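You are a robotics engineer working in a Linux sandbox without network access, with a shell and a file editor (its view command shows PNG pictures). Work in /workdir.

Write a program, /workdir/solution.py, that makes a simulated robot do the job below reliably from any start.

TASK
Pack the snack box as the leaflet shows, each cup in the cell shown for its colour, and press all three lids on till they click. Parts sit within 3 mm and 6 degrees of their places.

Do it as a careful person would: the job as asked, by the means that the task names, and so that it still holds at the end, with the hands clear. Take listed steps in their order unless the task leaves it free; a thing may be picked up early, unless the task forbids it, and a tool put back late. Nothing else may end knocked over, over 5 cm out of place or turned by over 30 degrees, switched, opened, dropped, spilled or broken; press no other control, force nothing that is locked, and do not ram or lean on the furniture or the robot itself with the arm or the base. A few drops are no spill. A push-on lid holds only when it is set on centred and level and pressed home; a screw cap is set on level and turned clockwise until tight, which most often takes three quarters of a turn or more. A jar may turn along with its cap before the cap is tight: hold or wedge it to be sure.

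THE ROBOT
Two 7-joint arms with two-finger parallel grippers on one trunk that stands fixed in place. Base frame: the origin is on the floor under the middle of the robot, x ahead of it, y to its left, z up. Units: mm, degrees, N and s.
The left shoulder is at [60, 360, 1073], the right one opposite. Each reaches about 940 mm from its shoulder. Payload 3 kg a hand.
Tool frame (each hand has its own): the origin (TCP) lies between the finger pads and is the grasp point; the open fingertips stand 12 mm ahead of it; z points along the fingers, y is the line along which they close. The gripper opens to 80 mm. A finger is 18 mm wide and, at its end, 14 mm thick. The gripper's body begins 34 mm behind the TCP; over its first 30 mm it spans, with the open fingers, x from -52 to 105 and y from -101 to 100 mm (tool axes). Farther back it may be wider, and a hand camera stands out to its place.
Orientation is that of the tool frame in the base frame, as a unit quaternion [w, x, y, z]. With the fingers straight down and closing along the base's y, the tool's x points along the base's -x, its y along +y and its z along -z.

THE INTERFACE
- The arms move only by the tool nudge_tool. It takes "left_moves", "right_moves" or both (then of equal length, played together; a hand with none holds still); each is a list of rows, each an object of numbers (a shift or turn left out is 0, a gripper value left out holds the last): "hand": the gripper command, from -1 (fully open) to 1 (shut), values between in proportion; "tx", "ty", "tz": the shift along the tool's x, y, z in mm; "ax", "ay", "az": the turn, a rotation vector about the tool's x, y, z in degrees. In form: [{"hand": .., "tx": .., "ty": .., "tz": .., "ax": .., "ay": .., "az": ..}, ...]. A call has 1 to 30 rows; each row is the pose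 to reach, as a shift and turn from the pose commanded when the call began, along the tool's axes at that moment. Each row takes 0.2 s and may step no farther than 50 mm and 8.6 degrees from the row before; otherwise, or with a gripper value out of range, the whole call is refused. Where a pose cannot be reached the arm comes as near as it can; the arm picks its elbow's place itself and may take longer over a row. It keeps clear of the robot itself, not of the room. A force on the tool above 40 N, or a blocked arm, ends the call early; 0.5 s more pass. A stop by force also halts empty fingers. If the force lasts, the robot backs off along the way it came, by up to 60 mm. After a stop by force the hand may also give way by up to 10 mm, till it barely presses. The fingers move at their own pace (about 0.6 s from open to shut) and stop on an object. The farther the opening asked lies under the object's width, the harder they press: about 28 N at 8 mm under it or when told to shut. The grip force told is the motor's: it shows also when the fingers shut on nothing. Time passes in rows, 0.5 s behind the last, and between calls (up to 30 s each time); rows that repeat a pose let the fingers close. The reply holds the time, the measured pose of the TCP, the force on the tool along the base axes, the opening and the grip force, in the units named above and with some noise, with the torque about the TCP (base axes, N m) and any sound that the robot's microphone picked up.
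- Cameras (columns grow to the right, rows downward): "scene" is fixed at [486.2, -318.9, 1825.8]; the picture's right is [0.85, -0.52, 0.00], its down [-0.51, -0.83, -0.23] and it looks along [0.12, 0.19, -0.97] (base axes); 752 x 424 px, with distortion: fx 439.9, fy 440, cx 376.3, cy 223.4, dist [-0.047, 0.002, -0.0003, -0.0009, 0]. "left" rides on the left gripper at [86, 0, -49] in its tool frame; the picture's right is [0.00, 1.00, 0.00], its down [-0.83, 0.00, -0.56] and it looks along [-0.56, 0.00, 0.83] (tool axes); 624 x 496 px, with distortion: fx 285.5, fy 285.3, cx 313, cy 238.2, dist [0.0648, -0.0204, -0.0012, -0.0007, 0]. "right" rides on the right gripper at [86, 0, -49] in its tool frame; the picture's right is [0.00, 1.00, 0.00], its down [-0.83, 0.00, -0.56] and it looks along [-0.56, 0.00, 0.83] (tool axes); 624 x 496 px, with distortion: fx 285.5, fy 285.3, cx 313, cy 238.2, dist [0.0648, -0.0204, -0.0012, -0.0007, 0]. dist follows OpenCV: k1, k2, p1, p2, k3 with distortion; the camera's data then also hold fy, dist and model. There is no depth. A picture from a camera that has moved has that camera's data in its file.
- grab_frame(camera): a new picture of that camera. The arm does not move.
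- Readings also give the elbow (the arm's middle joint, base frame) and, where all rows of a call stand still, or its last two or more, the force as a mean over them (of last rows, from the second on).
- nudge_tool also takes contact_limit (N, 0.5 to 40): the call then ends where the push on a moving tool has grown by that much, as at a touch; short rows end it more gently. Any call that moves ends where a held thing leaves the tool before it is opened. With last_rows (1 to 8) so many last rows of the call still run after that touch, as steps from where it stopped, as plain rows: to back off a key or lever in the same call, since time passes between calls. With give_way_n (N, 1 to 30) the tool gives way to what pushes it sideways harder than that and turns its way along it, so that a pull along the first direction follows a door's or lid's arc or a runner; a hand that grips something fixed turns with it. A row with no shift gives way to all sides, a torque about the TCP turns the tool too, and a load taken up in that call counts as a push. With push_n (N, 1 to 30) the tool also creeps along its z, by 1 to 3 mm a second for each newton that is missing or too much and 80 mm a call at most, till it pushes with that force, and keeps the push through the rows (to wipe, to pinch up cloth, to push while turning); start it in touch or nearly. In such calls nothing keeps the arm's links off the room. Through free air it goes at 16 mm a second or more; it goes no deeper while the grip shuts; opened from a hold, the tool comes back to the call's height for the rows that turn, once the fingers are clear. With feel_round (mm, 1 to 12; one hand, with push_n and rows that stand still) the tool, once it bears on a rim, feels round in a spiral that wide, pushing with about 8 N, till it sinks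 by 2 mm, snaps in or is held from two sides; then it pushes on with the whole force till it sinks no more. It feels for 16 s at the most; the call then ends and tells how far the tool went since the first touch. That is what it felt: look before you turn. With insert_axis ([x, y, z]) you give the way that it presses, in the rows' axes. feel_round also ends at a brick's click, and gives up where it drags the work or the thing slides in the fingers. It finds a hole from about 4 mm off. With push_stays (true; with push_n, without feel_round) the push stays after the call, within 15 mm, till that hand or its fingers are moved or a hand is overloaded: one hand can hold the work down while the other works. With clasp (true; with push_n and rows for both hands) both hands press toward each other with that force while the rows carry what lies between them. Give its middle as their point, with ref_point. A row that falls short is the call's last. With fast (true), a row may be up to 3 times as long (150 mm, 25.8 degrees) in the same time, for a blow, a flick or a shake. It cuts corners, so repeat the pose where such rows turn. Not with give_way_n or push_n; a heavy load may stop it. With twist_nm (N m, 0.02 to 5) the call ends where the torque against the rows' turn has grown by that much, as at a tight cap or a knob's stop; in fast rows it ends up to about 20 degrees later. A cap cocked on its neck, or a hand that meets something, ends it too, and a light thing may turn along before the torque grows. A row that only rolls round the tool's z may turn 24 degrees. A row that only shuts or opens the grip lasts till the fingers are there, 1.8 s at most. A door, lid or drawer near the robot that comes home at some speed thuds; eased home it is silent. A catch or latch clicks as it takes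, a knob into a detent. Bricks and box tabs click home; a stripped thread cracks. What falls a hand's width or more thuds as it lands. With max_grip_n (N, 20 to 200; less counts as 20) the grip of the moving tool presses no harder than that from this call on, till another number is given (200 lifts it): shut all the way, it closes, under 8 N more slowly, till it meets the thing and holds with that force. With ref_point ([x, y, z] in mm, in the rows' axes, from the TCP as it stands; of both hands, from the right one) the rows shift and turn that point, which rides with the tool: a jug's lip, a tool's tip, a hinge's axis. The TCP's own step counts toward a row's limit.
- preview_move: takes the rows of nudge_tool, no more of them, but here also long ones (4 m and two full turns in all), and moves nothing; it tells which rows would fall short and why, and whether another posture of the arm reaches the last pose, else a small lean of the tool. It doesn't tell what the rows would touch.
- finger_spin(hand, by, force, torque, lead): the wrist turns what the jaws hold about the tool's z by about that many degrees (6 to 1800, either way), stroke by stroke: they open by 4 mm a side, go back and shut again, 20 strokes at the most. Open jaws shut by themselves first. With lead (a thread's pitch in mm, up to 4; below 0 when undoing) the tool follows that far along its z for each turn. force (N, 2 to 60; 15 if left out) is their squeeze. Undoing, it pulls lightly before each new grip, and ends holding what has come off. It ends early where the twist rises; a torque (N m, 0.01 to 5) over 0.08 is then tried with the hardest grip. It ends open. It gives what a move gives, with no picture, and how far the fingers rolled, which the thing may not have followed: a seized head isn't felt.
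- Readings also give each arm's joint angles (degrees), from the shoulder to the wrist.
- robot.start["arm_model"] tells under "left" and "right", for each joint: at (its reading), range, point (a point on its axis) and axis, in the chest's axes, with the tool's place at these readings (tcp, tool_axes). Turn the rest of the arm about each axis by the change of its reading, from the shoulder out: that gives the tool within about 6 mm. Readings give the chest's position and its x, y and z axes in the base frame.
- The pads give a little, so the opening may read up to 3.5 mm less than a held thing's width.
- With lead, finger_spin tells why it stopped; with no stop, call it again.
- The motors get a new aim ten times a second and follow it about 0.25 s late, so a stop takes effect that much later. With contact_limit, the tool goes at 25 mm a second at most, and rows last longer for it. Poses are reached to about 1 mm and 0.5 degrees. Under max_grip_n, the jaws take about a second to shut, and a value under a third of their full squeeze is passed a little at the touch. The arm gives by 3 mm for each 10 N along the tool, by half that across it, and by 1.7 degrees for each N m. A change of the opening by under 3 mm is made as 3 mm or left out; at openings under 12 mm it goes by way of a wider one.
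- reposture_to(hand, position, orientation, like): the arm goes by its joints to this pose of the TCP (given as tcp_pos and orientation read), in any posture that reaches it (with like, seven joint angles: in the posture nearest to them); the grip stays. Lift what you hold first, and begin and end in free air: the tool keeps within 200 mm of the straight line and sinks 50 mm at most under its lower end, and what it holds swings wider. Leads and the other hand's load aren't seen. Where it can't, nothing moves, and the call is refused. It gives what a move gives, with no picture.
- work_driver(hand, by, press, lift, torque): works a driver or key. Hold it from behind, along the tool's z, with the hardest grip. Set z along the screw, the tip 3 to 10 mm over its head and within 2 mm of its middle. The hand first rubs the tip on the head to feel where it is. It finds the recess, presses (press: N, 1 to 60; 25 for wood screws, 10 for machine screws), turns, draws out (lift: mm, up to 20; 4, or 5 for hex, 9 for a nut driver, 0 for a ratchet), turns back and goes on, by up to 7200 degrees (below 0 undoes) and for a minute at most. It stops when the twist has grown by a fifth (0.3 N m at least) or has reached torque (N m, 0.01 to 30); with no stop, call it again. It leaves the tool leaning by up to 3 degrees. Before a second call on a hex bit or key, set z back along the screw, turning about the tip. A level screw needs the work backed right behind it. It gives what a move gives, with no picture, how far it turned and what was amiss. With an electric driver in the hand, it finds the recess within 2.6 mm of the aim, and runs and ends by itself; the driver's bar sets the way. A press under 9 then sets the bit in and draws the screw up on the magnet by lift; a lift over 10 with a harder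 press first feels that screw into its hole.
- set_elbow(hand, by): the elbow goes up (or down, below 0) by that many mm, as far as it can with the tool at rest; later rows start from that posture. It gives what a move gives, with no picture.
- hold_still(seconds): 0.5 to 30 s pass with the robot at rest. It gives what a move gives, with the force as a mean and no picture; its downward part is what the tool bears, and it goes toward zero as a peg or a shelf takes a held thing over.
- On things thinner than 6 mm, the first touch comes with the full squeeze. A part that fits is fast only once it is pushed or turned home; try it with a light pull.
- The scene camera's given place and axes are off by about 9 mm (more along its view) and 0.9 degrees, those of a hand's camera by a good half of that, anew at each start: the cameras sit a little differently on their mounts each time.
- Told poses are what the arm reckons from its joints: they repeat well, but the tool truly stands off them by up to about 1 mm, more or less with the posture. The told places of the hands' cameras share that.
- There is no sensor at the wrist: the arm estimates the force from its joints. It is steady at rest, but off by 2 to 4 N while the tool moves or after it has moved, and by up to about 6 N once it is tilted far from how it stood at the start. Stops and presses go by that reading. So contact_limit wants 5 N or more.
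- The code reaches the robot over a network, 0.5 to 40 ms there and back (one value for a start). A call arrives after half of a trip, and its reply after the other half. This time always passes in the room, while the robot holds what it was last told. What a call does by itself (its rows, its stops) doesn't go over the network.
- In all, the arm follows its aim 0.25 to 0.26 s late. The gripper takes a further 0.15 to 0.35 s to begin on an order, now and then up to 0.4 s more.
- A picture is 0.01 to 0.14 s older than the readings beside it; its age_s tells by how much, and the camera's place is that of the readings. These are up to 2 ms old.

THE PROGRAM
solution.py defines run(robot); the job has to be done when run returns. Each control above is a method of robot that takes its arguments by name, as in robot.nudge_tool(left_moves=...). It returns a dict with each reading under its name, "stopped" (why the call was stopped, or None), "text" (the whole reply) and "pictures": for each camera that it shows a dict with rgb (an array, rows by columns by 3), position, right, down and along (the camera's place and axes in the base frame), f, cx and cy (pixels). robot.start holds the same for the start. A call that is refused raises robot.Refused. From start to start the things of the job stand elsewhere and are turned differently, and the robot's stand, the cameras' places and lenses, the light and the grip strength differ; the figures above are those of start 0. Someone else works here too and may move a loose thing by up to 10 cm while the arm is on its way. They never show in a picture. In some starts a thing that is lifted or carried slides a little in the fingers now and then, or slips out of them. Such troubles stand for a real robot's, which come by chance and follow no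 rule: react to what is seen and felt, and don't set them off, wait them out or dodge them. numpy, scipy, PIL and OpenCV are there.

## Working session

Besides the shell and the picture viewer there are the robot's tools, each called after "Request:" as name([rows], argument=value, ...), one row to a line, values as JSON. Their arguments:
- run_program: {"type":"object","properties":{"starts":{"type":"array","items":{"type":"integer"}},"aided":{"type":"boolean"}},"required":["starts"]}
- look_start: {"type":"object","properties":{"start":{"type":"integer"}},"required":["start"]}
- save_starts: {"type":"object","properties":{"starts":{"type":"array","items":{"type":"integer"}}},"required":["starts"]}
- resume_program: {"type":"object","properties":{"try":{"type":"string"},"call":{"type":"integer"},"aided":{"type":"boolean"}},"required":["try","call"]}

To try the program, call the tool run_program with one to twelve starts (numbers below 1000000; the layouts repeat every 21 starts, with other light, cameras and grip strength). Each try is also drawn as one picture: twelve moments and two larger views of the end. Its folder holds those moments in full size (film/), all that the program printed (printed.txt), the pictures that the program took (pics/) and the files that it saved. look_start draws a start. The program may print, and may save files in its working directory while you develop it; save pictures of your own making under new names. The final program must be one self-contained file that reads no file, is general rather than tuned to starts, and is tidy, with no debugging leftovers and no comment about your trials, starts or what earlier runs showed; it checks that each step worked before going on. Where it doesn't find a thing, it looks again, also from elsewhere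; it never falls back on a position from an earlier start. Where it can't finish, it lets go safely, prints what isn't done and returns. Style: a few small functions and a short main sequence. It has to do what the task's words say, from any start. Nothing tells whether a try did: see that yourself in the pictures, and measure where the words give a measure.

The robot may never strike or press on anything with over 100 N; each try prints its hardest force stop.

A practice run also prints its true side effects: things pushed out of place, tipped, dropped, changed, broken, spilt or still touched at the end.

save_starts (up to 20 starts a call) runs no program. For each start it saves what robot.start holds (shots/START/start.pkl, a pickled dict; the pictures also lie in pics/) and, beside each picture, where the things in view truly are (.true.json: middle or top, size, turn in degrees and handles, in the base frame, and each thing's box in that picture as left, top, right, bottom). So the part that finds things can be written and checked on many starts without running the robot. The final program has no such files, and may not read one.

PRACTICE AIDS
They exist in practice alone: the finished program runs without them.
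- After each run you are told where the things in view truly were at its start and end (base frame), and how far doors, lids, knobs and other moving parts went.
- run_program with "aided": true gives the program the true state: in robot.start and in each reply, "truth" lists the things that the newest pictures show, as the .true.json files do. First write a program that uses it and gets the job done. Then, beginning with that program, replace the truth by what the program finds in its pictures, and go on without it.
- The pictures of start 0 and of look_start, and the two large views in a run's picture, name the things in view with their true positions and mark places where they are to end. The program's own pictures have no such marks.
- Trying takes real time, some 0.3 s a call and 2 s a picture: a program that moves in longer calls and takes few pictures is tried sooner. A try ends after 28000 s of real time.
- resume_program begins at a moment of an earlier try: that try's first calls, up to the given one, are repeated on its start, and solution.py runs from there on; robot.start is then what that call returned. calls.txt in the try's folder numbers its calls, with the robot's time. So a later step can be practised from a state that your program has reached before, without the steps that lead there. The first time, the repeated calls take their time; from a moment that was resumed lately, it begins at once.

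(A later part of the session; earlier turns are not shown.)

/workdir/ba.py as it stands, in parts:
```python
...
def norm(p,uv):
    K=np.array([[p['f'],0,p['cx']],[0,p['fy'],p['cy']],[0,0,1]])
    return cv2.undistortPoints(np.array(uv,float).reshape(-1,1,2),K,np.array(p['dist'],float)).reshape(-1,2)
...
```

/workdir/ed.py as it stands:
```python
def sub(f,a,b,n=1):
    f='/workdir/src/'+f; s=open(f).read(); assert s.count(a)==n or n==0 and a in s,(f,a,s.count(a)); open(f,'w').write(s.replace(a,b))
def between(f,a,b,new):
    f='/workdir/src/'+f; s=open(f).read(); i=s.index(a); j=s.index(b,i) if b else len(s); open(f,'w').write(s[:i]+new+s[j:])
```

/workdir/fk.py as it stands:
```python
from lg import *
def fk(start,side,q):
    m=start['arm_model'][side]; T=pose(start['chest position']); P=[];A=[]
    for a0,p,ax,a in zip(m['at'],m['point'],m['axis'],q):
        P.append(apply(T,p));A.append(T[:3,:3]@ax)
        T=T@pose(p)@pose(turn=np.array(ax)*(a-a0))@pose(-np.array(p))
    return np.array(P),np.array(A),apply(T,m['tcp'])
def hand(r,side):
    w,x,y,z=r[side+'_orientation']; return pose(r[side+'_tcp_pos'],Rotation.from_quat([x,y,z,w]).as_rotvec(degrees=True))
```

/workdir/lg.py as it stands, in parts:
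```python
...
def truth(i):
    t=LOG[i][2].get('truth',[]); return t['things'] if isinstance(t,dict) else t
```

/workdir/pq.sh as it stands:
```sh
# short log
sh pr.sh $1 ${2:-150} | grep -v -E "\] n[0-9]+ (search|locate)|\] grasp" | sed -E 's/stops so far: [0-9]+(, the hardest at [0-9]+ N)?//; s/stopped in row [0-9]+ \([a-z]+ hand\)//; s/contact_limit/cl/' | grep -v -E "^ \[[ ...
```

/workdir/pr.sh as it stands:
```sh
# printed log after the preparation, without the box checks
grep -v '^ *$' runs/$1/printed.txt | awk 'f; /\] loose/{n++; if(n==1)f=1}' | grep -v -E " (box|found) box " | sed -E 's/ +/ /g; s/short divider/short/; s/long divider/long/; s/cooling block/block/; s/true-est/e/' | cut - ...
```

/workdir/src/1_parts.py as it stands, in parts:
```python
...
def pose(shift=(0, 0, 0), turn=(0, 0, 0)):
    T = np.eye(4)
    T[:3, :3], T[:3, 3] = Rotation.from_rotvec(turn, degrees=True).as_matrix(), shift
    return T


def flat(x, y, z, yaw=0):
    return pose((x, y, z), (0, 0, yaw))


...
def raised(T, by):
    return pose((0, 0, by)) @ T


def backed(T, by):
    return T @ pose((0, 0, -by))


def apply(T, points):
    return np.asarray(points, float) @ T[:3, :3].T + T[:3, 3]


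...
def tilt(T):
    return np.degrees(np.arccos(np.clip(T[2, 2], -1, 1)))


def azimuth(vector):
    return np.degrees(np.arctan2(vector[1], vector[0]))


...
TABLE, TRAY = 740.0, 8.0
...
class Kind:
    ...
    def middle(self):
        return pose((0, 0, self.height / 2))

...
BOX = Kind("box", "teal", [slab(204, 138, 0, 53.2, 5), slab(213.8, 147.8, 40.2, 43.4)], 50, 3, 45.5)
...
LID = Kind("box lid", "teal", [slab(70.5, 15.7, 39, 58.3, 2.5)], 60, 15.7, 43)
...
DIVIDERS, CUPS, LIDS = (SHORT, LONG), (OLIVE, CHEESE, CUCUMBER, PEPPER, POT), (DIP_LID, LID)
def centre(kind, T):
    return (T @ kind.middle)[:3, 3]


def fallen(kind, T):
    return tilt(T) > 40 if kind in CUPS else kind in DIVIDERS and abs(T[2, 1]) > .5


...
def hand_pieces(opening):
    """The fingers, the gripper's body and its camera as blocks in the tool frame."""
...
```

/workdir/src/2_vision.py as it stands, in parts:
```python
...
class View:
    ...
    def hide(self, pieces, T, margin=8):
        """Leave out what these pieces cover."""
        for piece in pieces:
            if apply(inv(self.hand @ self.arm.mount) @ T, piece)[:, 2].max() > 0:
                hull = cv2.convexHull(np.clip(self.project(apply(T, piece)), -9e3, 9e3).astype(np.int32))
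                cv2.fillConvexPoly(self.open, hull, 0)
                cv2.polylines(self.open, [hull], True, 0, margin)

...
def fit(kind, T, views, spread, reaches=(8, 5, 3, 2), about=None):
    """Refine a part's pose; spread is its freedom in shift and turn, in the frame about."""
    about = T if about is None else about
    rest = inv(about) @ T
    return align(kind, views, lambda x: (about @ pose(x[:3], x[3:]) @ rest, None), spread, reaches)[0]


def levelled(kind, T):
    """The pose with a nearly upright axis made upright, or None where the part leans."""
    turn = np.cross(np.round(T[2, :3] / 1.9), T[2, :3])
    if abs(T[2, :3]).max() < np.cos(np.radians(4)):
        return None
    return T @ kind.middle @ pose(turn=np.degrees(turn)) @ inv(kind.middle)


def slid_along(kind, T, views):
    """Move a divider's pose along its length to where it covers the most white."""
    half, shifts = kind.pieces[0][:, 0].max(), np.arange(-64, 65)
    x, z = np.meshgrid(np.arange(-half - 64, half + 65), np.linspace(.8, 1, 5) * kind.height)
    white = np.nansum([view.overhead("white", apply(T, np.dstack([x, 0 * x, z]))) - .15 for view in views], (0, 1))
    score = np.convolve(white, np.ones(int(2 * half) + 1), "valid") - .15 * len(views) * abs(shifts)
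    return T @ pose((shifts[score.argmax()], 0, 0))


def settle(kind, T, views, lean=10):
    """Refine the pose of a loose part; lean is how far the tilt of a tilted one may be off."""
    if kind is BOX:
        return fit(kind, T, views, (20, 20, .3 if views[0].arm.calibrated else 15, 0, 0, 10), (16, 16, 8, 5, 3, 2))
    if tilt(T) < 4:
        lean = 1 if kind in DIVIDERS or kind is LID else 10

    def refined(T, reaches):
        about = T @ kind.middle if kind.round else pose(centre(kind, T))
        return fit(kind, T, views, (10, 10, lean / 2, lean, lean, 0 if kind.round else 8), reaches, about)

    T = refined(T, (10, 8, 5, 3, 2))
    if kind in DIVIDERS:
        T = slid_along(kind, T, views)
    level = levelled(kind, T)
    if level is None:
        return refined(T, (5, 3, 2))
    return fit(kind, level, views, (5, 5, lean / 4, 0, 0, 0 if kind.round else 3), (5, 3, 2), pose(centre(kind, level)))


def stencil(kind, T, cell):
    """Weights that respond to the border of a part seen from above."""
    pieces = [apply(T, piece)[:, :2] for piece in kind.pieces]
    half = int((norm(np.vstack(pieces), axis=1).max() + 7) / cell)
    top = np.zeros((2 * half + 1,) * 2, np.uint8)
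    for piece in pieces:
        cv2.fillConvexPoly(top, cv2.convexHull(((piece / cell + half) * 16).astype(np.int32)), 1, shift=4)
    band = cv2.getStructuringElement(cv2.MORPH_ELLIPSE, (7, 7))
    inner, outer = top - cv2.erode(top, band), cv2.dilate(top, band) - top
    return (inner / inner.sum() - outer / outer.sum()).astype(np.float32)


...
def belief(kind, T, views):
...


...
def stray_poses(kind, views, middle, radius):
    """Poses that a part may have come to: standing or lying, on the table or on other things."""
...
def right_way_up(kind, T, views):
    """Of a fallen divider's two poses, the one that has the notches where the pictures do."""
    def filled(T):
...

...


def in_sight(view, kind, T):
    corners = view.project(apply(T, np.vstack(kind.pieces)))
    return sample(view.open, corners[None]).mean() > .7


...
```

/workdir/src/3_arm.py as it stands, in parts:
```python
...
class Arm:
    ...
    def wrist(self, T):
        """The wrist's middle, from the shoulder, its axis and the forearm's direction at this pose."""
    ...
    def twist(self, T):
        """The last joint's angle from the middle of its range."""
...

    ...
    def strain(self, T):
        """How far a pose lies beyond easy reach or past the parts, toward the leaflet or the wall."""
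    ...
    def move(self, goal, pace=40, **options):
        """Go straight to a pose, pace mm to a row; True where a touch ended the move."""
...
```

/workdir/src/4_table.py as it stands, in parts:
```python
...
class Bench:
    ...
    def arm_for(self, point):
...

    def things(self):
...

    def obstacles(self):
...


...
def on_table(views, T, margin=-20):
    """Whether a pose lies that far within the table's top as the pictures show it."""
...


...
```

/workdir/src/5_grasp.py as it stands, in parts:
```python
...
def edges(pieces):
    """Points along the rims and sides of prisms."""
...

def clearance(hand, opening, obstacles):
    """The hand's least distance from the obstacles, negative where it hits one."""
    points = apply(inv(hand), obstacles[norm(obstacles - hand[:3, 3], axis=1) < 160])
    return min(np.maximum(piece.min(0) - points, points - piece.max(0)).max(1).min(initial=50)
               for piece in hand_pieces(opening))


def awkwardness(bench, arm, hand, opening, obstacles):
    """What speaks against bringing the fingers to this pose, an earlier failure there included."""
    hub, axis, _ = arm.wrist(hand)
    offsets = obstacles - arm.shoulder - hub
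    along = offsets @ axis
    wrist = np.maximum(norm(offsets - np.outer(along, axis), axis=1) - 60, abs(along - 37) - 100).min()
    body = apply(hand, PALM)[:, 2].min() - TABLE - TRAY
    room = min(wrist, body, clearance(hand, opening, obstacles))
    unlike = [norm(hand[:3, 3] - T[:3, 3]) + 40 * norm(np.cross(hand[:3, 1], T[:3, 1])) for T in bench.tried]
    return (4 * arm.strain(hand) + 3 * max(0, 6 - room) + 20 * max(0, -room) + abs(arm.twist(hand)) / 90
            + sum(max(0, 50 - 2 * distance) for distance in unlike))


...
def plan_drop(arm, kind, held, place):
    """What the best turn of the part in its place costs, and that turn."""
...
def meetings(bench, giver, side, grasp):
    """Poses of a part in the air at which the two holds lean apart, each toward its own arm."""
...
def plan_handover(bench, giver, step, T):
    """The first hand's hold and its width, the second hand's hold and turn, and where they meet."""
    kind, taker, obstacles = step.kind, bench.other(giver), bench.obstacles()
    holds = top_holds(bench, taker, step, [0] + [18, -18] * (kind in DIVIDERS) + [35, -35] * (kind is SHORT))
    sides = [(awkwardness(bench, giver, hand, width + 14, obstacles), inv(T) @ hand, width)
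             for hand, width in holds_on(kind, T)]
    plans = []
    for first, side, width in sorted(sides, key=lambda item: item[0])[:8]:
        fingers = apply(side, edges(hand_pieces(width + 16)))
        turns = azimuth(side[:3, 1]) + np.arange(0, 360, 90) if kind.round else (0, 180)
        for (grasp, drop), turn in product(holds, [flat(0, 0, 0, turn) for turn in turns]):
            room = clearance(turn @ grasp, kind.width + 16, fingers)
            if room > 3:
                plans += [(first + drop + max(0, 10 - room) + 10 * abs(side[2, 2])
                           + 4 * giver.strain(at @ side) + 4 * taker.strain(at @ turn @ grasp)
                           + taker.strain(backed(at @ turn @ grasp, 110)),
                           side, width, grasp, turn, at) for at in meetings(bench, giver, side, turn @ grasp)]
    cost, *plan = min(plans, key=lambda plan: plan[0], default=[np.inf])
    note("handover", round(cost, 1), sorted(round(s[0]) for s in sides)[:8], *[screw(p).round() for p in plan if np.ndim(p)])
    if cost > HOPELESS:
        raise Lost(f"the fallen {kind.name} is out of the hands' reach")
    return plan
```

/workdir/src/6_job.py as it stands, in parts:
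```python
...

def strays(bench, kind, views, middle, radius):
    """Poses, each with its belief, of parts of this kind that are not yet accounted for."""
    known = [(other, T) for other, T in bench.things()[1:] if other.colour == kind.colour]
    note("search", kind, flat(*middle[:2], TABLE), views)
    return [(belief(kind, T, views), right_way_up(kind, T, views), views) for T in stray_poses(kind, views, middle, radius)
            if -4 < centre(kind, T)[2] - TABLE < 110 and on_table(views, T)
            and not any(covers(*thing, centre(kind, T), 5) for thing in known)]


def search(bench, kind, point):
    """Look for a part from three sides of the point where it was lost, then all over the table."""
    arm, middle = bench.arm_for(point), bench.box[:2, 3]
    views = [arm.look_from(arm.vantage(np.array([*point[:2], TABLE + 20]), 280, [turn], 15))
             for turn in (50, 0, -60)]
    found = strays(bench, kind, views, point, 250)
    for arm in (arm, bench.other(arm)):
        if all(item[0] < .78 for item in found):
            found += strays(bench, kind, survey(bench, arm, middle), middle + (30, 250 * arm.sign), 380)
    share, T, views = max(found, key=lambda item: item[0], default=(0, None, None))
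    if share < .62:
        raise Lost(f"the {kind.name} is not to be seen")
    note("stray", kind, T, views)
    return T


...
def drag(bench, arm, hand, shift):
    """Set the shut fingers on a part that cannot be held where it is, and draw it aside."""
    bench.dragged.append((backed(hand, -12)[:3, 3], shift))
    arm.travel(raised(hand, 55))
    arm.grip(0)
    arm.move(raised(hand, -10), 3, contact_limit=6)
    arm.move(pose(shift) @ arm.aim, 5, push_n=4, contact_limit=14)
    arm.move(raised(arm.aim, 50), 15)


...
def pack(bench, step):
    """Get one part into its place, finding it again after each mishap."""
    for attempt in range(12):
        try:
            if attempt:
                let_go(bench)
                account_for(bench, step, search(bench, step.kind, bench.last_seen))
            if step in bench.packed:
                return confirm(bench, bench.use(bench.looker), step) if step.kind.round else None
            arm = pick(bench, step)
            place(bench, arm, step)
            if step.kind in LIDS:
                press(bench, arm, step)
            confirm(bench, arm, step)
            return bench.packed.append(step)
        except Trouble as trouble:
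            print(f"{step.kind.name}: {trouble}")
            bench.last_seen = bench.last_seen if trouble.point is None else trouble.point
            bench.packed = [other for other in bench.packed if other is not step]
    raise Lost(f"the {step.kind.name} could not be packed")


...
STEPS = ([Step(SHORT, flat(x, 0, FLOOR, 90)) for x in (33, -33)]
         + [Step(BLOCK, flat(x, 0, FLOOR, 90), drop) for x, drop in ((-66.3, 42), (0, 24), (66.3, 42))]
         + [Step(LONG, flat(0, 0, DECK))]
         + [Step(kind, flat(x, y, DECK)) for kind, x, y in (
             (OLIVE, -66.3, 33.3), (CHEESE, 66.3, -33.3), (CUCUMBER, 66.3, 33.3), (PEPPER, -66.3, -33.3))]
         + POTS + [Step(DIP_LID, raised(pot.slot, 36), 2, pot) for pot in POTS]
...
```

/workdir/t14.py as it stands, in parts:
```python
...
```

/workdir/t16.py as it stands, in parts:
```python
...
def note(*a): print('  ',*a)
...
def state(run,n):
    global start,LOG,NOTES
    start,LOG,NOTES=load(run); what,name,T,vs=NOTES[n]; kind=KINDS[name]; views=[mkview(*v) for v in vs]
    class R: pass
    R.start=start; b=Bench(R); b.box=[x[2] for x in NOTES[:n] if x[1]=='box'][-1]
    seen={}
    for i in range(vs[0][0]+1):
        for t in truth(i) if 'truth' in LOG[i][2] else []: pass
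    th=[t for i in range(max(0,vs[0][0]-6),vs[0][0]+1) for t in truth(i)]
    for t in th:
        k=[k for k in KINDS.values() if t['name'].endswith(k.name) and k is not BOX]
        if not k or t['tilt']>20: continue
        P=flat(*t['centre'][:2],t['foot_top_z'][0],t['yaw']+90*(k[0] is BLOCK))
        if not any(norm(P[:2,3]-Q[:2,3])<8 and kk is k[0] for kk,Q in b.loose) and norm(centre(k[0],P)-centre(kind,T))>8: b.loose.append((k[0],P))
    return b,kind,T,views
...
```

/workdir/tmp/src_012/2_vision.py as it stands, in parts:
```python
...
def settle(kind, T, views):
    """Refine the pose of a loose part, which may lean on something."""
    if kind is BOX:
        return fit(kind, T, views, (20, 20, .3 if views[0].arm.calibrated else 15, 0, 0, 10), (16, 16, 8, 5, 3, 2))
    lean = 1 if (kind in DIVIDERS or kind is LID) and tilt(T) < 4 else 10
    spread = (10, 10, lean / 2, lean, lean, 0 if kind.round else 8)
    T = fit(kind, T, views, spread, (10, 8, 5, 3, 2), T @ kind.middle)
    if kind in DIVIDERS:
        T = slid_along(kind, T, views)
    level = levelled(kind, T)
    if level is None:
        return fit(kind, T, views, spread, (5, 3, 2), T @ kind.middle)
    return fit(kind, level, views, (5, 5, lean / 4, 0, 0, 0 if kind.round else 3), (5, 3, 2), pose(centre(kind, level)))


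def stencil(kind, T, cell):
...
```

Request:
run_program(starts=[9,3,6], aided=true)

```text
start 9: the program ran to its end; ended at 548 s after 331 calls; force stops 0; side effects: none; picture: runs/014_start9/film.png
truly, at the start (base frame, mm): snack box middle [677.0, -29.0, 767.0], turned -56.0 degrees; cooling block middle [508.0, 372.0, 758.0], turned -23.0 degrees; cooling block middle [553.0, 255.0, 758.0], turned -90.0 degrees; cooling block middle [496.0, 137.0, 758.0], turned -11.0 degrees; short divider middle [560.0, -245.0, 772.0], turned 0.0 degrees; short divider middle [560.0, -285.0, 772.0], turned 0.0 degrees; long divider middle [600.0, -205.0, 762.0], turned 0.0 degrees; pepper cup middle [643.0, -444.0, 770.0], turned 138.0 degrees; cucumber cup middle [522.0, -347.0, 770.0], turned -90.0 degrees; cheese cup middle [666.0, -362.0, 770.0], turned -179.0 degrees; olive cup middle [501.0, -450.0, 770.0], turned -47.0 degrees; hummus pot middle [702.0, -260.0, 770.0], turned -19.0 degrees; hummus pot middle [746.0, -426.0, 770.0], turned 90.0 degrees; dip lid middle [814.0, -344.0, 754.0], turned -98.0 degrees; dip lid middle [824.0, -453.0, 751.0], turned -30.0 degrees; snack box lid middle [725.0, 255.0, 778.0], turned -90.0 degrees
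truly, at the end (base frame, mm): snack box middle [649.0, -21.0, 767.0], turned -56.0 degrees; cooling block middle [508.0, 372.0, 758.0], turned -23.0 degrees; cooling block middle [553.0, 255.0, 758.0], turned -90.0 degrees; cooling block middle [496.0, 137.0, 758.0], turned -11.0 degrees; short divider middle [631.0, 6.0, 768.0], turned -146.0 degrees; short divider middle [668.0, -49.0, 768.0], turned 34.0 degrees; long divider middle [650.0, -21.0, 778.0], turned -56.0 degrees; pepper cup middle [643.0, -443.0, 770.0], turned 138.0 degrees; cucumber cup middle [522.0, -345.0, 770.0], turned -90.0 degrees; cheese cup middle [666.0, -361.0, 770.0], turned -179.0 degrees; olive cup middle [501.0, -448.0, 770.0], turned -47.0 degrees; hummus pot middle [702.0, -259.0, 770.0], turned -19.0 degrees; hummus pot middle [746.0, -425.0, 770.0], turned 90.0 degrees; dip lid middle [814.0, -343.0, 754.0], turned -98.0 degrees; dip lid middle [824.0, -453.0, 751.0], turned -31.0 degrees; snack box lid middle [725.0, 255.0, 778.0], turned -90.0 degrees

start 3: the program ran to its end; ended at 176 s after 110 calls; force stops 0; side effects: none; picture: runs/014_start3/film.png
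truly, at the start (base frame, mm): snack box middle [604.0, 59.0, 767.0], turned -179.0 degrees; cooling block middle [453.0, 443.0, 758.0], turned -90.0 degrees; cooling block middle [453.0, 355.0, 758.0], turned -90.0 degrees; cooling block middle [391.0, 221.0, 757.0], turned -13.0 degrees; short divider middle [440.0, -168.0, 772.0], turned 4.0 degrees; short divider middle [443.0, -207.0, 772.0], turned 4.0 degrees; long divider middle [477.0, -125.0, 762.0], turned 4.0 degrees; pepper cup middle [498.0, -349.0, 770.0], turned -86.0 degrees; cucumber cup middle [409.0, -272.0, 770.0], turned -86.0 degrees; cheese cup middle [493.0, -266.0, 770.0], turned -86.0 degrees; olive cup middle [414.0, -355.0, 770.0], turned -86.0 degrees; hummus pot middle [564.0, -192.0, 770.0], turned -98.0 degrees; hummus pot middle [572.0, -294.0, 770.0], turned -130.0 degrees; dip lid middle [709.0, -256.0, 752.0], turned 169.0 degrees; dip lid middle [669.0, -338.0, 754.0], turned -86.0 degrees; snack box lid middle [625.0, 355.0, 778.0], turned -90.0 degrees
truly, at the end (base frame, mm): snack box middle [604.0, 59.0, 767.0], turned -179.0 degrees; cooling block middle [453.0, 443.0, 758.0], turned -90.0 degrees; cooling block middle [453.0, 355.0, 758.0], turned -90.0 degrees; cooling block middle [391.0, 221.0, 757.0], turned -13.0 degrees; short divider middle [457.0, -141.0, 772.0], turned 13.0 degrees; short divider middle [571.0, 58.0, 768.0], turned 91.0 degrees; long divider middle [477.0, -125.0, 762.0], turned 4.0 degrees; pepper cup middle [498.0, -349.0, 770.0], turned -86.0 degrees; cucumber cup middle [409.0, -272.0, 770.0], turned -86.0 degrees; cheese cup middle [493.0, -266.0, 770.0], turned -86.0 degrees; olive cup middle [414.0, -355.0, 770.0], turned -86.0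 degrees; hummus pot middle [564.0, -192.0, 770.0], turned -98.0 degrees; hummus pot middle [572.0, -294.0, 770.0], turned -130.0 degrees; dip lid middle [709.0, -256.0, 752.0], turned 169.0 degrees; dip lid middle [669.0, -338.0, 754.0], turned -86.0 degrees; snack box lid middle [625.0, 355.0, 778.0], turned -90.0 degrees

start 6: the program ran to its end; ended at 584 s after 342 calls; force stops 0; side effects: none; picture: runs/014_start6/film.png
truly, at the start (base frame, mm): snack box middle [805.0, -49.0, 767.0], turned 17.0 degrees; cooling block middle [645.0, 348.0, 758.0], turned 80.0 degrees; cooling block middle [653.0, 255.0, 758.0], turned -90.0 degrees; cooling block middle [665.0, 151.0, 758.0], turned -59.0 degrees; short divider middle [657.0, -247.0, 772.0], turned -1.0 degrees; short divider middle [656.0, -287.0, 772.0], turned -1.0 degrees; long divider middle [698.0, -207.0, 762.0], turned -1.0 degrees; pepper cup middle [699.0, -433.0, 770.0], turned -91.0 degrees; cucumber cup middle [596.0, -351.0, 770.0], turned 79.0 degrees; cheese cup middle [791.0, -269.0, 770.0], turned 143.0 degrees; olive cup middle [615.0, -431.0, 770.0], turned -91.0 degrees; hummus pot middle [785.0, -351.0, 770.0], turned -91.0 degrees; hummus pot middle [705.0, -354.0, 770.0], turned -115.0 degrees; dip lid middle [871.0, -414.0, 754.0], turned 101.0 degrees; dip lid middle [785.0, -428.0, 754.0], turned -169.0 degrees; snack box lid middle [825.0, 255.0, 778.0], turned -90.0 degrees
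truly, at the end (base frame, mm): snack box middle [675.0, -5.0, 767.0], turned -150.0 degrees; cooling block middle [645.0, 348.0, 758.0], turned 80.0 degrees; cooling block middle [653.0, 255.0, 758.0], turned -90.0 degrees; cooling block middle [665.0, 151.0, 758.0], turned -59.0 degrees; short divider middle [624.0, -152.0, 746.0], turned 34.0 degrees; short divider middle [703.0, 12.0, 768.0], turned -60.0 degrees; long divider middle [698.0, -227.0, 755.0], turned 0.0 degrees; pepper cup middle [699.0, -431.0, 770.0], turned -92.0 degrees; cucumber cup middle [596.0, -349.0, 770.0], turned 79.0 degrees; cheese cup middle [791.0, -267.0, 770.0], turned 143.0 degrees; olive cup middle [615.0, -429.0, 770.0], turned -91.0 degrees; hummus pot middle [785.0, -350.0, 770.0], turned -91.0 degrees; hummus pot middle [705.0, -352.0, 770.0], turned -115.0 degrees; dip lid middle [870.0, -413.0, 754.0], turned 100.0 degrees; dip lid middle [785.0, -426.0, 754.0], turned -169.0 degrees; snack box lid middle [825.0, 255.0, 778.0], turned -90.0 degrees
```

```bash
cd /workdir; for s in 9 3 6; do echo == $s; sh pq.sh 014_start$s 140; done
```

```text
== 9
[82] n12 pick short (560.2,-241.2,746.4) y0.1 t4.5 sup [0.99, 0.91] | e [-0.2 -2. 1.7] y0.0 t0
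short: TEST drop at row 10/5+13
[97] n14 stray short (566.5,-173.5,740.5) y79.9 t90.0 sup [0.99, 0.99, 0.99] | e [0.3 0.2 0.5] y14.0 t90
[101] n16 pick short (560.3,-283.6,747.9) y0.0 t0.0 sup [0.95, 0.98] | e [-0.3 0.6 0.1] y0.0 t0
[115] short by False [ 0.4 -0.6 -0.4 0.1 0.1 0.2]
[122] n19 after short (665.0,-50.2,742.6) y33.4 t0.4 sup [0.91] off [-0.3 0.1 -1.4 0.3 -0.2 0. ] | e [0. 0.4 1.4] y33.0 t0
[124] drag 136 64 [-28.3 20.6 0. ]
 [127] right t202.2 {'cl': 6} [561.0, -149.4, 755.2] F [0.7, -1.1, 1.4] open 0.0 23.4  TOUCH
short: it had to be drawn clear first
[140] n22 stray short (560.0,-165.6,740.5) y-39.2 t90.0 sup [0.99, 0.99, 0.99] | e [-0.2 0.3 0.5] y14.0 t90
[142] drag 112 91 [-28.3 -20.6 0. ]
 [145] right t235.6 {'cl': 6} [554.5, -142.9, 755.4] F [0.2, -1.2, 0.6] open 0.0 21.2  TOUCH
short: it had to be drawn clear first
[158] n25 stray short (538.2,-182.4,740.5) y-65.2 t90.0 sup [0.99, 1.0, 0.99] | e [0.6 0.6 0.5] y7.0 t90
[160] drag 22 15 [-34.2 7.3 0. ]
 [163] right t267.5 {'cl': 6} [538.0, -155.3, 757.7] F [0.9, -1.0, -0.4] open 0.0 23.3  TOUCH
short: it had to be drawn clear first
[176] n28 stray short (517.5,-177.1,740.3) y-76.2 t89.9 sup [0.99, 1.0, 0.99] | e [0.4 0.3 0.7] y7.0 t90
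[178] handover 29.8 [14, 14, 78, 78, 87, 88, 124, 139] [ -56. -9. 24. 16. -119. -119.] [ 35. 0. 44. -0. -165. -0.] [0. 0. 0. 0. 0. 0.] [560.
[181] n30 pick short (517.8,-176.7,741.0) y90.3 t90.0 sup [0.98, 0.98] | e [-0. -0.1 -0. ] y7.0 t90
 [183] right t300.2 {'cl': 7} [460.7, -159.1, 754.3] F [-0.4, -0.2, 1.7] open 61.4 0.1  TOUCH
[188] n31 lifted short (516.0,-176.5,849.7) y81.1 t89.9 sup [0.69] off [-2.4 3.4 0.1 0.2 -0. 0.6] | e [ 0.9 -0.3 0.2] y6.0 t90
[193] n32 pick short (558.9,-18.1,927.9) y-29.9 t44.6 sup [0.94, 0.96] | e [ 0.8 -1.6 -2. ] y-30.0 t45
 [200] left t329.6 {} [611.6, -3.5, 946.3] F [-0.9, 0.3, -1.6] open 16.5 0.1 heard: thud
short: TEST drop at row 0/2+15
[214] n34 stray short (543.9,-42.7,741.6) y122.2 t90.0 sup [0.99, 1.0, 0.99] | e [ 0.3 0.2 -0.6] y-53.0 t90
[219] drag 109 31 [-17.5 30.3 0. ]
 [222] right t372.5 {'cl': 6} [525.6, -57.2, 755.5] F [1.2, -1.0, 1.9] open 0.0 23.5  TOUCH
short: it had to be drawn clear first
[235] n37 stray short (536.5,-25.5,740.7) y-40.8 t90.0 sup [0.99, 0.99, 1.0] | e [-0.3 -0.2 0.3] y-54.0 t90
[237] handover 6.2 [2, 84, 85, 180, 254, 255, 256, 257] [-56. 10. 24. 88. 24. 24.] [ 0. 0. 42. 0. 180. 0.] [ 0. 0. 0. 0. 0. 180.] [560. -23.
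[240] n39 pick short (536.8,-26.0,741.6) y65.0 t90.0 sup [0.98, 0.97] | e [-0.6 0.4 -0.6] y-54.0 t90
 [242] right t404.8 {'cl': 7} [482.7, 5.8, 755.2] F [0.1, 0.1, 2.7] open 62.1 0.1  TOUCH
[247] n40 lifted short (536.4,-26.8,850.0) y-53.3 t89.3 sup [0.72] off [ 1.6 -3.3 0.4 -0.7 -0.2 0.1] | e [-0. 0. -0.3] y-54.0 t90
[253] n41 pick short (561.4,-19.7,928.2) y-52.9 t49.2 sup [0.98, 0.98] | e [ 0.1 -0.5 0.1] y129.0 t48
[270] short by False [-0.1 -0.3 -0.1 -0. 0.1 0. ]
[276] n44 after short (629.7,6.5,744.7) y33.7 t0.8 sup [0.88] off [ 0.2 0. 0.7 0.2 0.7 -0.1] | e [ 1. -0.6 -0.7] y-146.0 t0
[287] n48 pick long (601.1,-203.6,746.4) y0.0 t0.0 sup [1.0, 0.95] | e [-1.1 -0.4 1.9] y0.0 t0
long: TEST drop at row 7/5+13
[302] n50 stray long (610.5,-153.4,739.5) y-14.5 t0.0 sup [1.0, 1.0, 1.0] | e [0.5 0.4 0.8] y-15.0 t0
[307] n52 pick long (611.1,-153.2,738.5) y-14.5 t0.0 sup [0.98, 0.92] | e [-0.1 0.2 1.7] y-15.0 t0
 [309] right t516.1 {'cl': 7} [611.6, -153.6, 766.0] F [1.6, -1.9, 1.5] open 18.9 0.1  TOUCH
 [322] right t533.8 {'cl': 7} [650.2, -21.7, 789.6] F [1.7, -1.9, 1.6] open 2.6 30.6  TOUCH
[323] short by True [ 0.4 0.5 -3.6 -0.2 0.1 0. ]
[329] n55 after long (649.4,-21.6,765.2) y-55.8 t0.2 sup [1.0] off [ 0.1 0.1 1.2 -0. 0.2 -0. ] | e [ 0.6 0.6 -0.9] y-56.0 t0
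cpu 48.157503703 
== 3
[67] n8 pick short (440.2,-167.5,746.8) y3.7 t0.0 sup [0.95, 1.0] | e [-0.2 -0.5 1.2] y4.0 t0
short: TEST drop at row 6/5+17
[82] n10 stray short (776.0,-53.7,741.1) y-90.5 t65.5 sup [1.0, 0.95, 0.83] | e [-340.8 -88. 21. ] y13.0 t0
[86] n12 pick short (442.7,-207.6,747.5) y3.8 t0.0 sup [0.95, 1.0] | e [0.3 0.6 0.5] y4.0 t0
[100] short by False [ 0.2 0.2 0. 0.1 -0. 0.2]
[106] n15 after short (570.8,59.2,744.0) y-88.7 t0.4 sup [0.89] off [ 0. -0. 0. -0.2 0.3 0.1] | e [ 0.1 -1.1 -0. ] y91.0 t0
[108] drag 777 1285 [-72.8 -52.9 0. ]
[108] handover 842.7 [797, 798, 808, 811, 824, 825, 834, 856] [ 56. 2. 23. -114. -1. 1.] [-35. 0. 42. 0. 180. 0.] [0. 0. 0. 0. 0. 0.] [560. 
Stopped, as the fallen short is out of the hands' reach. Not done: short divider, long
cpu 14.111334644 
== 6
[82] n12 pick short (657.1,-245.9,747.3) y-1.0 t0.0 sup [0.97, 0.98] | e [-0.1 -1.1 0.7] y-1.0 t0
short: TEST drop at row 8/4+18
[97] n14 stray short (666.1,-174.0,747.1) y-179.1 t94.1 sup [0.99, 0.99, 0.99] | e [ 1.2 -0.1 0.7] y28.0 t94
[101] n16 pick short (656.0,-285.9,748.3) y-0.9 t0.0 sup [0.95, 0.97] | e [ 0. -1.1 -0.3] y-1.0 t0
[115] short by False [-0.6 0.4 0. -0.1 -0.1 0.1]
[122] n19 after short (645.6,-17.2,743.6) y-60.4 t0.1 sup [0.93] off [ 0.1 0. -0.4 -0.1 -0. -0. ] | e [0.3 0.2 0.4] y119.0 t0
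[124] drag 22 51 [-58.7 -12.5 0. ]
[124] handover 48.5 [42, 43, 63, 161, 173, 174, 208, 222] [-56. -6. 24. 2. 122. 130.] [-18. 0. 42. 0. 180. 0.] [ 0. 0. 0. 0. 0. 180.] [560. 
[128] n21 pick short (667.2,-173.3,748.5) y162.6 t93.8 sup [0.98, 0.94] | e [ 0.1 -0.8 -1. ] y28.0 t94
 [130] right t215.2 {'cl': 7} [607.4, -177.7, 788.3] F [0.0, 0.8, 0.4] open 61.9 0.1  TOUCH
short: the fingers met something
[141] n23 stray short (665.9,-173.8,747.0) y178.5 t93.6 sup [0.99, 0.99, 0.96] | e [ 1.4 -0.3 0.5] y28.0 t94
[143] drag 62 55 [-34.2 -7.3 0. ]
 [146] right t243.4 {'cl': 6} [655.7, -153.1, 760.8] F [1.5, 1.1, 0.0] open 0.0 22.9  TOUCH
short: it had to be drawn clear first
[159] n26 stray short (649.4,-173.5,746.9) y-179.2 t93.8 sup [0.99, 1.0, 0.97] | e [ 0.9 -0. 0.7] y30.0 t94
[161] drag 8 21 [-34.2 -7.3 0. ]
[161] handover 40.4 [28, 37, 38, 97, 121, 177, 178, 181] [ -56. -8. 24. 14. -117. -124.] [-35. 0. 42. 0. 180. 0.] [ 0. 0. 0. 0. 0. 180.] [ 5
[164] n28 pick short (650.3,-173.0,748.2) y167.3 t93.8 sup [0.98, 0.98] | e [-0. -0.6 -0.6] y30.0 t94
 [166] right t278.4 {'cl': 7} [598.5, -175.7, 789.6] F [0.6, 0.4, 2.5] open 62.0 0.0  TOUCH
short: the fingers met something
[177] n30 stray short (649.2,-174.0,744.1) y-178.3 t90.0 sup [0.99, 1.0, 0.97] | e [1. 0.4 1.9] y30.0 t94
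[179] drag 46 22 [-34.2 -7.3 0. ]
 [182] right t306.6 {'cl': 6} [636.8, -153.9, 761.0] F [0.0, -0.1, -1.0] open 0.0 23.1  TOUCH
short: it had to be drawn clear first
[195] n33 stray short (667.6,-4.2,751.1) y-60.3 t33.3 sup [1.0, 1.0, 0.89] | e [-9.8 -6.9 -3.1] y119.0 t0
[197] drag 380 131 [-3.7 34.8 0. ]
short: it had to be drawn clear first
[212] n36 stray short (650.3,-3.4,744.4) y-60.8 t7.1 sup [0.99, 1.0, 0.9] | e [-2.8 -1. -0.2] y119.0 t0
[220] n38 pick short (644.7,-6.1,744.5) y119.5 t0.0 sup [1.0, 0.72] | e [ 0.3 0.1 -0.5] y119.0 t0
short: TEST drop at row 3/5+4
[234] n40 stray short (637.5,-173.7,748.9) y158.4 t90.0 sup [0.99, 0.87, 0.83] | e [ 0.5 0.2 -2.9] y35.0 t94
[239] drag 11 93 [-28.3 -20.6 0. ]
[239] handover 46.4 [31, 46, 52, 60, 67, 67, 69, 69] [ -56. -9. 24. 16. -119. -119.] [-35. 0. 42. 0. 180. 0.] [ 0. 0. 0. 0. 0. 180.] [ 560. 
[242] n42 pick short (637.7,-173.2,746.8) y146.5 t90.0 sup [0.89, 0.73] | e [ 0. -0.5 -0.8] y35.0 t94
 [244] right t429.1 {'cl': 7} [585.9, -180.7, 789.9] F [0.6, -0.3, 1.7] open 62.0 0.0  TOUCH
short: the fingers met something
[255] n44 stray short (636.5,-174.2,744.4) y165.2 t90.0 sup [1.0, 1.0, 1.0] | e [1.3 0.5 1.6] y35.0 t94
[257] drag 46 121 [-28.3 -20.6 0. ]
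[257] handover 81.2 [66, 82, 88, 149, 156, 159, 159, 160] [ -56. -9. 24. 16. -119. -119.] [-35. 0. 42. 0. 180. 0.] [ 0. 0. 0. 0. 0. 180.] [ 
[260] n46 pick short (635.9,-174.4,745.5) y145.1 t90.0 sup [0.98, 0.63] | e [1.9 0.8 0.5] y35.0 t94
 [262] right t458.2 {'cl': 7} [584.0, -181.5, 789.6] F [1.1, -0.7, 1.1] open 62.0 0.0  TOUCH
short: the fingers met something
[273] n48 stray short (636.6,-173.8,747.2) y-176.9 t94.0 sup [1.0, 0.99, 1.0] | e [1.2 0.2 0.5] y35.0 t94
[275] drag 102 126 [-28.3 -20.6 0. ]
[275] handover 133.9 [122, 137, 143, 175, 190, 193, 195, 201] [ -56. -8. 23. 14. -117. -124.] [-35. 0. 42. 0. 180. 0.] [ 0. 0. 0. 0. 0. 180.
[278] n50 pick short (637.0,-173.1,748.1) y167.6 t93.5 sup [0.99, 0.98] | e [ 0.8 -0.5 -0.6] y35.0 t94
 [280] right t486.6 {'cl': 7} [585.8, -179.7, 789.2] F [1.1, -0.7, 3.4] open 62.0 0.4  TOUCH
short: the fingers met something
[291] n52 stray short (649.4,-4.4,740.9) y-62.3 t5.9 sup [1.0, 1.0, 1.0] | e [-2. -1.9 3.2] y119.0 t0
[296] n54 pick short (650.1,-5.4,740.7) y-60.5 t6.6 sup [0.96, 1.0] | e [-2.3 -0.4 3.4] y119.0 t0
[312] short by False [ 0.2 -0.2 0.2 0.1 -0.1 -0.2]
[318] n57 after short (701.8,12.5,744.3) y-60.0 t0.1 sup [0.91] off [-0.3 -0. 0.3 -0.1 -0.1 -0. ] | e [ 1.2 -0.5 -0.3] y-60.0 t0
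[323] n59 pick long (699.4,-203.5,747.5) y-1.0 t6.4 sup [1.0, 1.0] | e [ 0.6 -2. 0.8] y-1.0 t0
long: TEST drop at row 4/5+12
[338] n61 stray long (697.7,-213.8,748.2) y0.8 t67.1 sup [0.99, 0.99, 0.99] | e [ 0.4 -0.5 1.5] y0.0 t67
[340] handover inf [1, 1, 1, 1, 1, 1, 1, 1]
Stopped, as the fallen long is out of the hands' reach. Not done: long divider
cpu 78.024972271 
```

```bash
cd /workdir; python3 - <<'P'
from ed import *
between('2_vision.py','def levelled','def slid_along','''def levelled(kind, T):
    """The pose without such leans as are too slight to be told from none."""
    turn = np.degrees(np.cross(np.eye(3)[abs(T[2, :3]).argmax()], T[2, :3])) * np.sign(max(T[2, :3], key=abs))
    slight = 2 if fallen(kind, T) else (10, 3, 3) if kind in DIVIDERS else 4
    return T @ kind.middle @ pose(turn=np.where(abs(turn) < slight, turn, 0)) @ inv(kind.middle)


''')
between('2_vision.py','''    def refined(''','def stencil','''    spread = (10, 10, lean / 2, lean, lean, 0 if kind.round else 8)
    T = fit(kind, T, views, spread, (10, 8, 5, 3, 2), T @ kind.middle if kind.round else pose(centre(kind, T)))
    if kind in DIVIDERS:
        T = slid_along(kind, T, views)
        T = fit(kind, T, views, spread, (5, 3, 2), pose(centre(kind, T)))
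    spread = (5, 5, lean / 4, 0, 0, 0 if kind.round else 3)
    return fit(kind, levelled(kind, T), views, spread, (5, 3, 2), pose(centre(kind, T)))


''')
sub('2_vision.py','''lean = 1 if kind in DIVIDERS or kind is LID else 10

''','''lean = 1 if kind in DIVIDERS or kind is LID else 10
''')
sub('2_vision.py','corners[None]).mean() > .7','corners[None]).mean() > .45')
between('6_job.py','def strays(','def search','''def strays(bench, kind, views, middle, radius):
    """Poses of parts of this kind that are not yet accounted for, each with how likely it is the lost one."""
    for view, (other, T) in product(views, bench.things()[1:]):
        if other.colour == kind.colour:
            view.hide(other.body, T, 9)
    note("search", kind, flat(*middle[:2], TABLE), views)
    return [(belief(kind, T, views) - norm(centre(kind, T) - bench.last_seen) / 2500
             - max(0, centre(kind, T)[0] - bench.left.far + 60) / 120, right_way_up(kind, T, views), views)
            for T in stray_poses(kind, views, middle, radius)
            if -4 < centre(kind, T)[2] - TABLE < 110 and on_table(views, T)]


''')
sub('6_job.py','def search(bench, kind, point):','def search(bench, kind):')
sub('6_job.py','    arm, middle = bench.arm_for(point), bench.box[:2, 3]\n','    point, middle = bench.last_seen, bench.box[:2, 3]\n    arm = bench.arm_for(point)\n')
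sub('6_job.py','search(bench, step.kind, bench.last_seen)','search(bench, step.kind)')
sub('6_job.py','item[0] < .78','item[0] < .72')
sub('6_job.py','if share < .62:','if share < .55:')
sub('6_job.py','''    arm.move(pose(shift) @ arm.aim, 5, push_n=4, contact_limit=14)
''','''    arm.move(raised(arm.aim, -2.5))
    arm.move(pose(shift) @ arm.aim, 5, push_n=5, contact_limit=14)
''')
between('5_grasp.py','def clearance','def awkwardness','''def clearance(hand, opening, obstacles):
    """The hand's least distance from the obstacles on its way in, negative where it hits one."""
    points = apply(inv(hand), obstacles[norm(obstacles - hand[:3, 3], axis=1) < 160])
    return min(np.maximum(piece.min(0) - (0, 0, 50) - points, points - piece.max(0)).max(1).min(initial=50)
               for piece in hand_pieces(opening))


''')
sub('5_grasp.py','20 * max(0, -room)','20 * max(0, 2 - room)')
between('5_grasp.py','''    plans = []
    for first''','''    cost, *plan = min(plans''','''    pairs = []
    for first, side, width in sorted(sides, key=lambda item: item[0])[:20]:
        fingers = apply(side, edges(hand_pieces(width + 16)))
        turns = azimuth(side[:3, 1]) + np.arange(0, 360, 90) if kind.round else (0, 180)
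        for (grasp, drop), turn in product(holds, [flat(0, 0, 0, turn) for turn in turns]):
            room = clearance(turn @ grasp, kind.width + 16, fingers)
            if room > 3:
                pairs.append((first + drop + max(0, 10 - room) + 10 * abs(side[2, 2]), side, width, grasp, turn))
    plans = [(cost + 4 * giver.strain(at @ side) + 4 * taker.strain(at @ turn @ grasp)
              + taker.strain(backed(at @ turn @ grasp, 110)), side, width, grasp, turn, at)
             for cost, side, width, grasp, turn in sorted(pairs, key=lambda pair: pair[0])[:80]
             for at in meetings(bench, giver, side, turn @ grasp)]
''')
P
cat > t19.py <<'P'
# offline: rerun the search on logged search views
from t16 import *
for a in sys.argv[1:]:
    run,n=a.split(':'); n=int(n); b,kind,T,views=state(run,n); import t16; N=t16.NOTES
    s=N[n-1]; b.last_seen=s[2][:3,3]+(0,0,70); b.left.far=max(P[0,3] for _,P in b.loose)+60
    th=[t for v in N[n][3] for t in truth(v[0]) if t['name'].endswith(kind.name)]
    # the other things: everything in the truth that stands in the rack or the box
    b.loose=[]; b.packed=[]
    first={(t['name'],tuple(t['centre'])) for t in (t16.start['truth']['things'] if isinstance(t16.start['truth'],dict) else t16.start['truth'])}
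    for t in {(t['name'],tuple(np.round(t['centre']))):t for v in N[n][3] for t in truth(v[0])}.values():
        k=[k for k in KINDS.values() if t['name'].endswith(k.name) and k is not BOX]
        if k and (k[0] is not kind or t['tilt']==0 and (any(norm(np.subtract(c,t['centre']))<4 for _,c in first) or norm(t['centre'][:2]-b.box[:2,3])<40)):
            b.loose.append((k[0],flat(*t['centre'][:2],t['foot_top_z'][0],t['yaw'])))
    offl.note=lambda *a:0; t=time.time()
    f=sorted(strays(b,kind,views,s[2][:3,3],250),key=lambda a:-a[0])
    print(a,[(t['centre'],t['tilt']) for t in {tuple(t['centre']):t for t in th}.values()],round(time.time()-t),'s')
    seen=[]
    for sc,P,_ in f:
        if len(seen)<3 and all(norm(centre(kind,P)-c)>6 for c in seen): seen.append(centre(kind,P)); print('    ',round(sc,2),centre(kind,P),round(tilt(P)))
P
python3 t19.py 014_start3:10 014_start6:33 014_start6:36 014_start6:52 013_start3:10 013_start3:24 013_start3:29 013_start9:14 013_start9:63; python3 t16.py 014_start6:61 014_start6:14 014_start6:23 014_start6:44
```

```text
014_start3:10 [([457.0, -141.0, 772.0], 0), ([443.0, -207.0, 772.0], 0)] 3 s
     0.92 [ 456.6 -141.7  770.4] 0
     0.74 [ 455.3 -134.3  816.3] 161
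     0.56 [282.1  64.1 752.7] 83
014_start6:33 [([624.0, -154.0, 746.0], 94), ([646.0, -17.0, 768.0], 0)] 4 s
     0.85 [ 623.3 -154.2  744.6] 90
     0.45 [481.6  86.  749.8] 131
     0.37 [471.5 -32.6 818. ] 15
014_start6:36 [([624.0, -154.0, 746.0], 94), ([645.0, -6.0, 768.0], 0)] 4 s
     0.82 [ 624.6 -155.8  745.3] 92
     0.49 [516.4 -85.1 743.4] 90
     0.48 [515.2 -81.2 736.3] 87
014_start6:52 [([624.0, -154.0, 746.0], 94), ([645.0, -6.0, 768.0], 0)] 3 s
     0.97 [ 622.5 -154.   745.2] 93
     0.52 [535.1  -2.7 751.8] 5
     0.47 [513.  -78.4 737.4] 90
013_start3:10 [([481.0, -137.0, 766.0], 47), ([443.0, -208.0, 772.0], 0)] 3 s
     0.95 [ 480.6 -137.2  765.7] 47
     0.74 [ 480.3 -135.6  737.3] 126
     0.44 [ 445.  -132.5  804.3] 0
013_start3:24 [([497.0, -137.0, 767.0], 65), ([571.0, 58.0, 768.0], 0)] 3 s
     0.85 [ 497.2 -137.7  765.5] 64
     0.56 [314.7 127.2 737.7] 84
     0.51 [394.8 222.5 763. ] 90
013_start3:29 [([636.0, 73.0, 769.0], 74), ([571.0, 58.0, 768.0], 1)] 3 s
     0.96 [636.   73.2 769.4] 73
     0.93 [570.5  58.1 769. ] 0
     0.44 [589.4  58.5 779.1] 57
013_start9:14 [([573.0, -225.0, 772.0], 0), ([560.0, -285.0, 772.0], 0)] 3 s
     0.92 [ 573.3 -225.4  772.5] 0
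     0.36 [843.4 -64.6 793.5] 116
     0.23 [437.4 -39.8 803.6] 83
013_start9:63 [([601.0, -223.0, 755.0], 113)] 3 s
     0.09 [892.9 -87.2 760.4] 3
     0.07 [894.9 -65.7 751.1] 16
     0.01 [896.2 -20.5 752.1] 16
014_start6:61 long divider (697.7,-213.8,748.2) y0.8 t67.1 difficulty 3
   handover 105.4 [3, 4, 11, 12, 13, 48, 49, 55] [ -85.    2.   15.   -0. -150.   99.] [-18.   0.  21.   0. 180.   0.] [  0.   0.   0.   0.   0. 180.] [560.  -4. 930.  38.  37. 149.]
   0.6 s
  drag 8 [-28.3  20.6   0. ] (697.6,-226.5,765.5) y60.0 t180.0 3.0 s
014_start6:14 short divider (666.1,-174.0,747.1) y-179.1 t94.1 difficulty 133
   handover 139.0 [133, 134, 182, 208, 209, 246, 265, 266] [-56.  -6.  24.   2. 122. 131.] [-18.   0.  42.   0. 180.   0.] [  0.   0.   0.   0.   0. 180.] [560.  -2. 930. -40.  31. -18.]
   2.6 s
  drag 45 [-58.7 -12.5   0. ] (654.8,-152.9,757.3) y90.0 t180.0 2.6 s
014_start6:23 short divider (665.9,-173.8,747.0) y178.5 t93.6 difficulty 140
   handover 146.2 [140, 141, 184, 210, 212, 244, 246, 248] [-56.  -6.  24.   2. 122. 130.] [-18.   0.  42.   0. 180.   0.] [  0.   0.   0.   0.   0. 180.] [560.  -1. 930. -39.  31. -18.]
   2.6 s
  drag 25 [-58.7 -12.5   0. ] (654.6,-152.7,757.5) y90.0 t180.0 2.6 s
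014_start6:44 short divider (636.5,-174.2,744.4) y165.2 t90.0 difficulty 69
   handover 74.3 [69, 76, 102, 163, 177, 203, 203, 204] [-56.  -7.  24.   0. 127. 127.] [-18.   0.  42.   0. 180.   0.] [  0.   0.   0.   0.   0. 180.] [560.  -1. 930. -38.  30. -20.]
   2.5 s
  drag 24 [-28.3 -20.6   0. ] (622.7,-154.5,756.4) y60.0 t180.0 2.5 s
```

```bash
cd /workdir; sed -i 's/if share < .55:/if share < .6:/' src/6_job.py; cat > t18.py <<'P'
from t16 import *
for run,n in (('014_start6',61),('013_start3',32),('013_start9',60)):
    b,kind,T,views=state(run,n); giver=b.right if run!='013_start3' else b.left; taker=b.other(giver); step=[s for s in STEPS if s.kind is kind][-1]
    try: side,width,grasp,turn,at=plan_handover(b,giver,step,T)
    except Lost: continue
    print(plan_drop(taker,kind,inv(grasp),b.box@step.slot)[0],giver.strain(at@side),taker.strain(at@turn@grasp),taker.strain(backed(at@turn@grasp,110)))
    for arm,H in ((giver,at@side),(taker,at@turn@grasp)): print(H[:3].T.round(2).tolist(),round(arm.twist(H)),round(norm(arm.wrist(H)[0])))
P
python3 t18.py; python3 t14.py divider 014_start9 014_start6 010_start4 010_start15 | sed -E 's/ +/ /g'
```

```text
   handover 105.4 [3, 4, 11, 12, 13, 48, 49, 55] [ -85.    2.   15.   -0. -150.   99.] [-18.   0.  21.   0. 180.   0.] [  0.   0.   0.   0.   0. 180.] [560.  -4. 930.  38.  37. 149.]
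2.0669086315563514 0.0 0.0 0.0
[[0.82, -0.47, -0.34], [-0.58, -0.63, -0.52], [0.03, 0.62, -0.78], [636.46, -40.47, 913.06]] 121 535
[[-0.82, 0.46, 0.35], [0.25, 0.82, -0.52], [-0.52, -0.34, -0.78], [556.31, 11.09, 952.67]] 34 593
   handover 223.0 [74, 75, 114, 126, 132, 133, 208, 209] [-56.   1.  24. -14. 134. -99.] [-35.   0.  42.   0. 180.   0.] [  0.   0.   0.   0.   0. 180.] [560.  60. 930.  40.  16. -51.]
   handover 27.3 [1, 1, 1, 10, 104, 107, 135, 135] [-56.   4.  12. -19. -97. 141.] [  18.    0.   23.   -0. -160.   -0.] [0. 0. 0. 0. 0. 0.] [560. -25. 930.  84.  55. 143.]
0.6477129998493695 0.0 0.0 0.0
[[0.5, -0.6, -0.63], [-0.84, -0.16, -0.52], [0.21, 0.79, -0.58], [600.99, -43.23, 894.19]] 130 492
[[0.78, -0.19, -0.59], [0.23, -0.8, 0.56], [-0.58, -0.58, -0.58], [569.2, -7.01, 951.6]] -131 604
014_start9 11l [-0.6 0.4 0.3] t0/0 | 12p [-0.3 -0.3 1.8] t0/0 | 15l [-0.5 0.8 -0.3] t0/0 | 16p [-0.4 0.6 0.3] t0/0 | 20l [ 0.3 -0. -0. ] t90/90 | 23l [-0.3 0.7 0.3] t90/90 | 26l [0.4 0.8 0.1] t90/90 | 29l [0.4 0.3 0.3] t90/90 | 30p [-0. -0.1 -0. ] t90/90 | 32p [ 0.2 -0. -0.7] t44/45 | 35l [-0.4 0.3 -0.7] t90/90 | 38l [-0.2 0.6 -0.1] t90/90 | 39p [-0.6 0.3 -0.6] t90/90 | 41p [ 0.6 -0.9 0.3] t49/48 | 47l [-0.8 -0.2 1.7] t0/0 | 48p [-1.1 -0.4 1.8] t0/0 | 51l [0.5 0.5 0.6] t0/0 | 52p [-0.3 0.3 2. ] t0/0
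014_start6 11l [ 0.1 -0.5 -0.3] t0/0 | 12p [-0.2 -1.1 1.2] t0/0 | 15l [ 0.6 -0.8 -0.9] t0/0 | 16p [-0.1 -1.1 -0.1] t0/0 | 20l [ 0.8 -0.2 0.5] t94/94 | 21p [ 0.1 -0.8 -1. ] t94/94 | 24l [1.4 0.3 0.3] t93/94 | 27l [1. 0.3 0.4] t94/94 | 28p [ 0. -0.6 -0.7] t94/94 | 31l [1.1 0.4 1.6] t90/94 | 34l [-10.4 -5.6 -3.1] t33/0 | 37l [ 4. -6.2 -0.3] t0/0 | 38p [ 0.3 0.1 -0.4] t0/0 | 41l [ 0.7 0.8 -2.3] t90/94 | 42p [ 0.4 -0.6 -0.2] t93/94 | 45l [1.5 0.9 1.3] t90/94 | 46p [ 0.8 -0.4 -1.1] t94/94 | 49l [1.3 0.7 0.1] t94/94 | 50p [ 0.9 -0.4 -0.9] t94/94 | 53l [-0.5 0.7 3.4] t3/0 | 54p [ 0.1 -0.6 3.4] t0/0 | 58l [15.2 -1.2 1. ] t0/0 | 59p [ 0.6 -0.9 1. ] t0/0 | 62l [ 0.3 -1.4 1.5] t66/67
010_start4 7l [ 0.6 -0.2 -0.3] t0/0 | 8p [ 0.2 -0.6 0.4] t0/0 | 15l [ 0.8 -0.9 -0.5] t0/0 | 16p [ 0.7 -0.8 -1. ] t0/0 | 57l [-0.1 -0.6 0.3] t0/0 | 58p [-0.3 -0.8 0.5] t0/0
010_start15 11l [-0.5 -0.1 0.1] t0/0 | 12p [-0.4 -0.1 0. ] t0/0 | 19l [-0.2 -0.2 -0.5] t0/0 | 20p [-0.3 -0.1 -0.6] t0/0 | 57l [-0.7 -0. 0.9] t0/0 | 58p [ 0.1 -0.3 1.1] t0/0 | 59l [ 0.6 -0.1 0.7] t0/0 | 60p [-0. -0.4 0.9] t0/0 | 61l [ 0.4 -0.2 0.8] t0/0 | 62p [ 0.1 -0.3 0.8] t0/0 | 63l [ 0.5 -0.4 0.7] t0/0 | 64p [ 0.3 -0.3 0.5] t0/0
```

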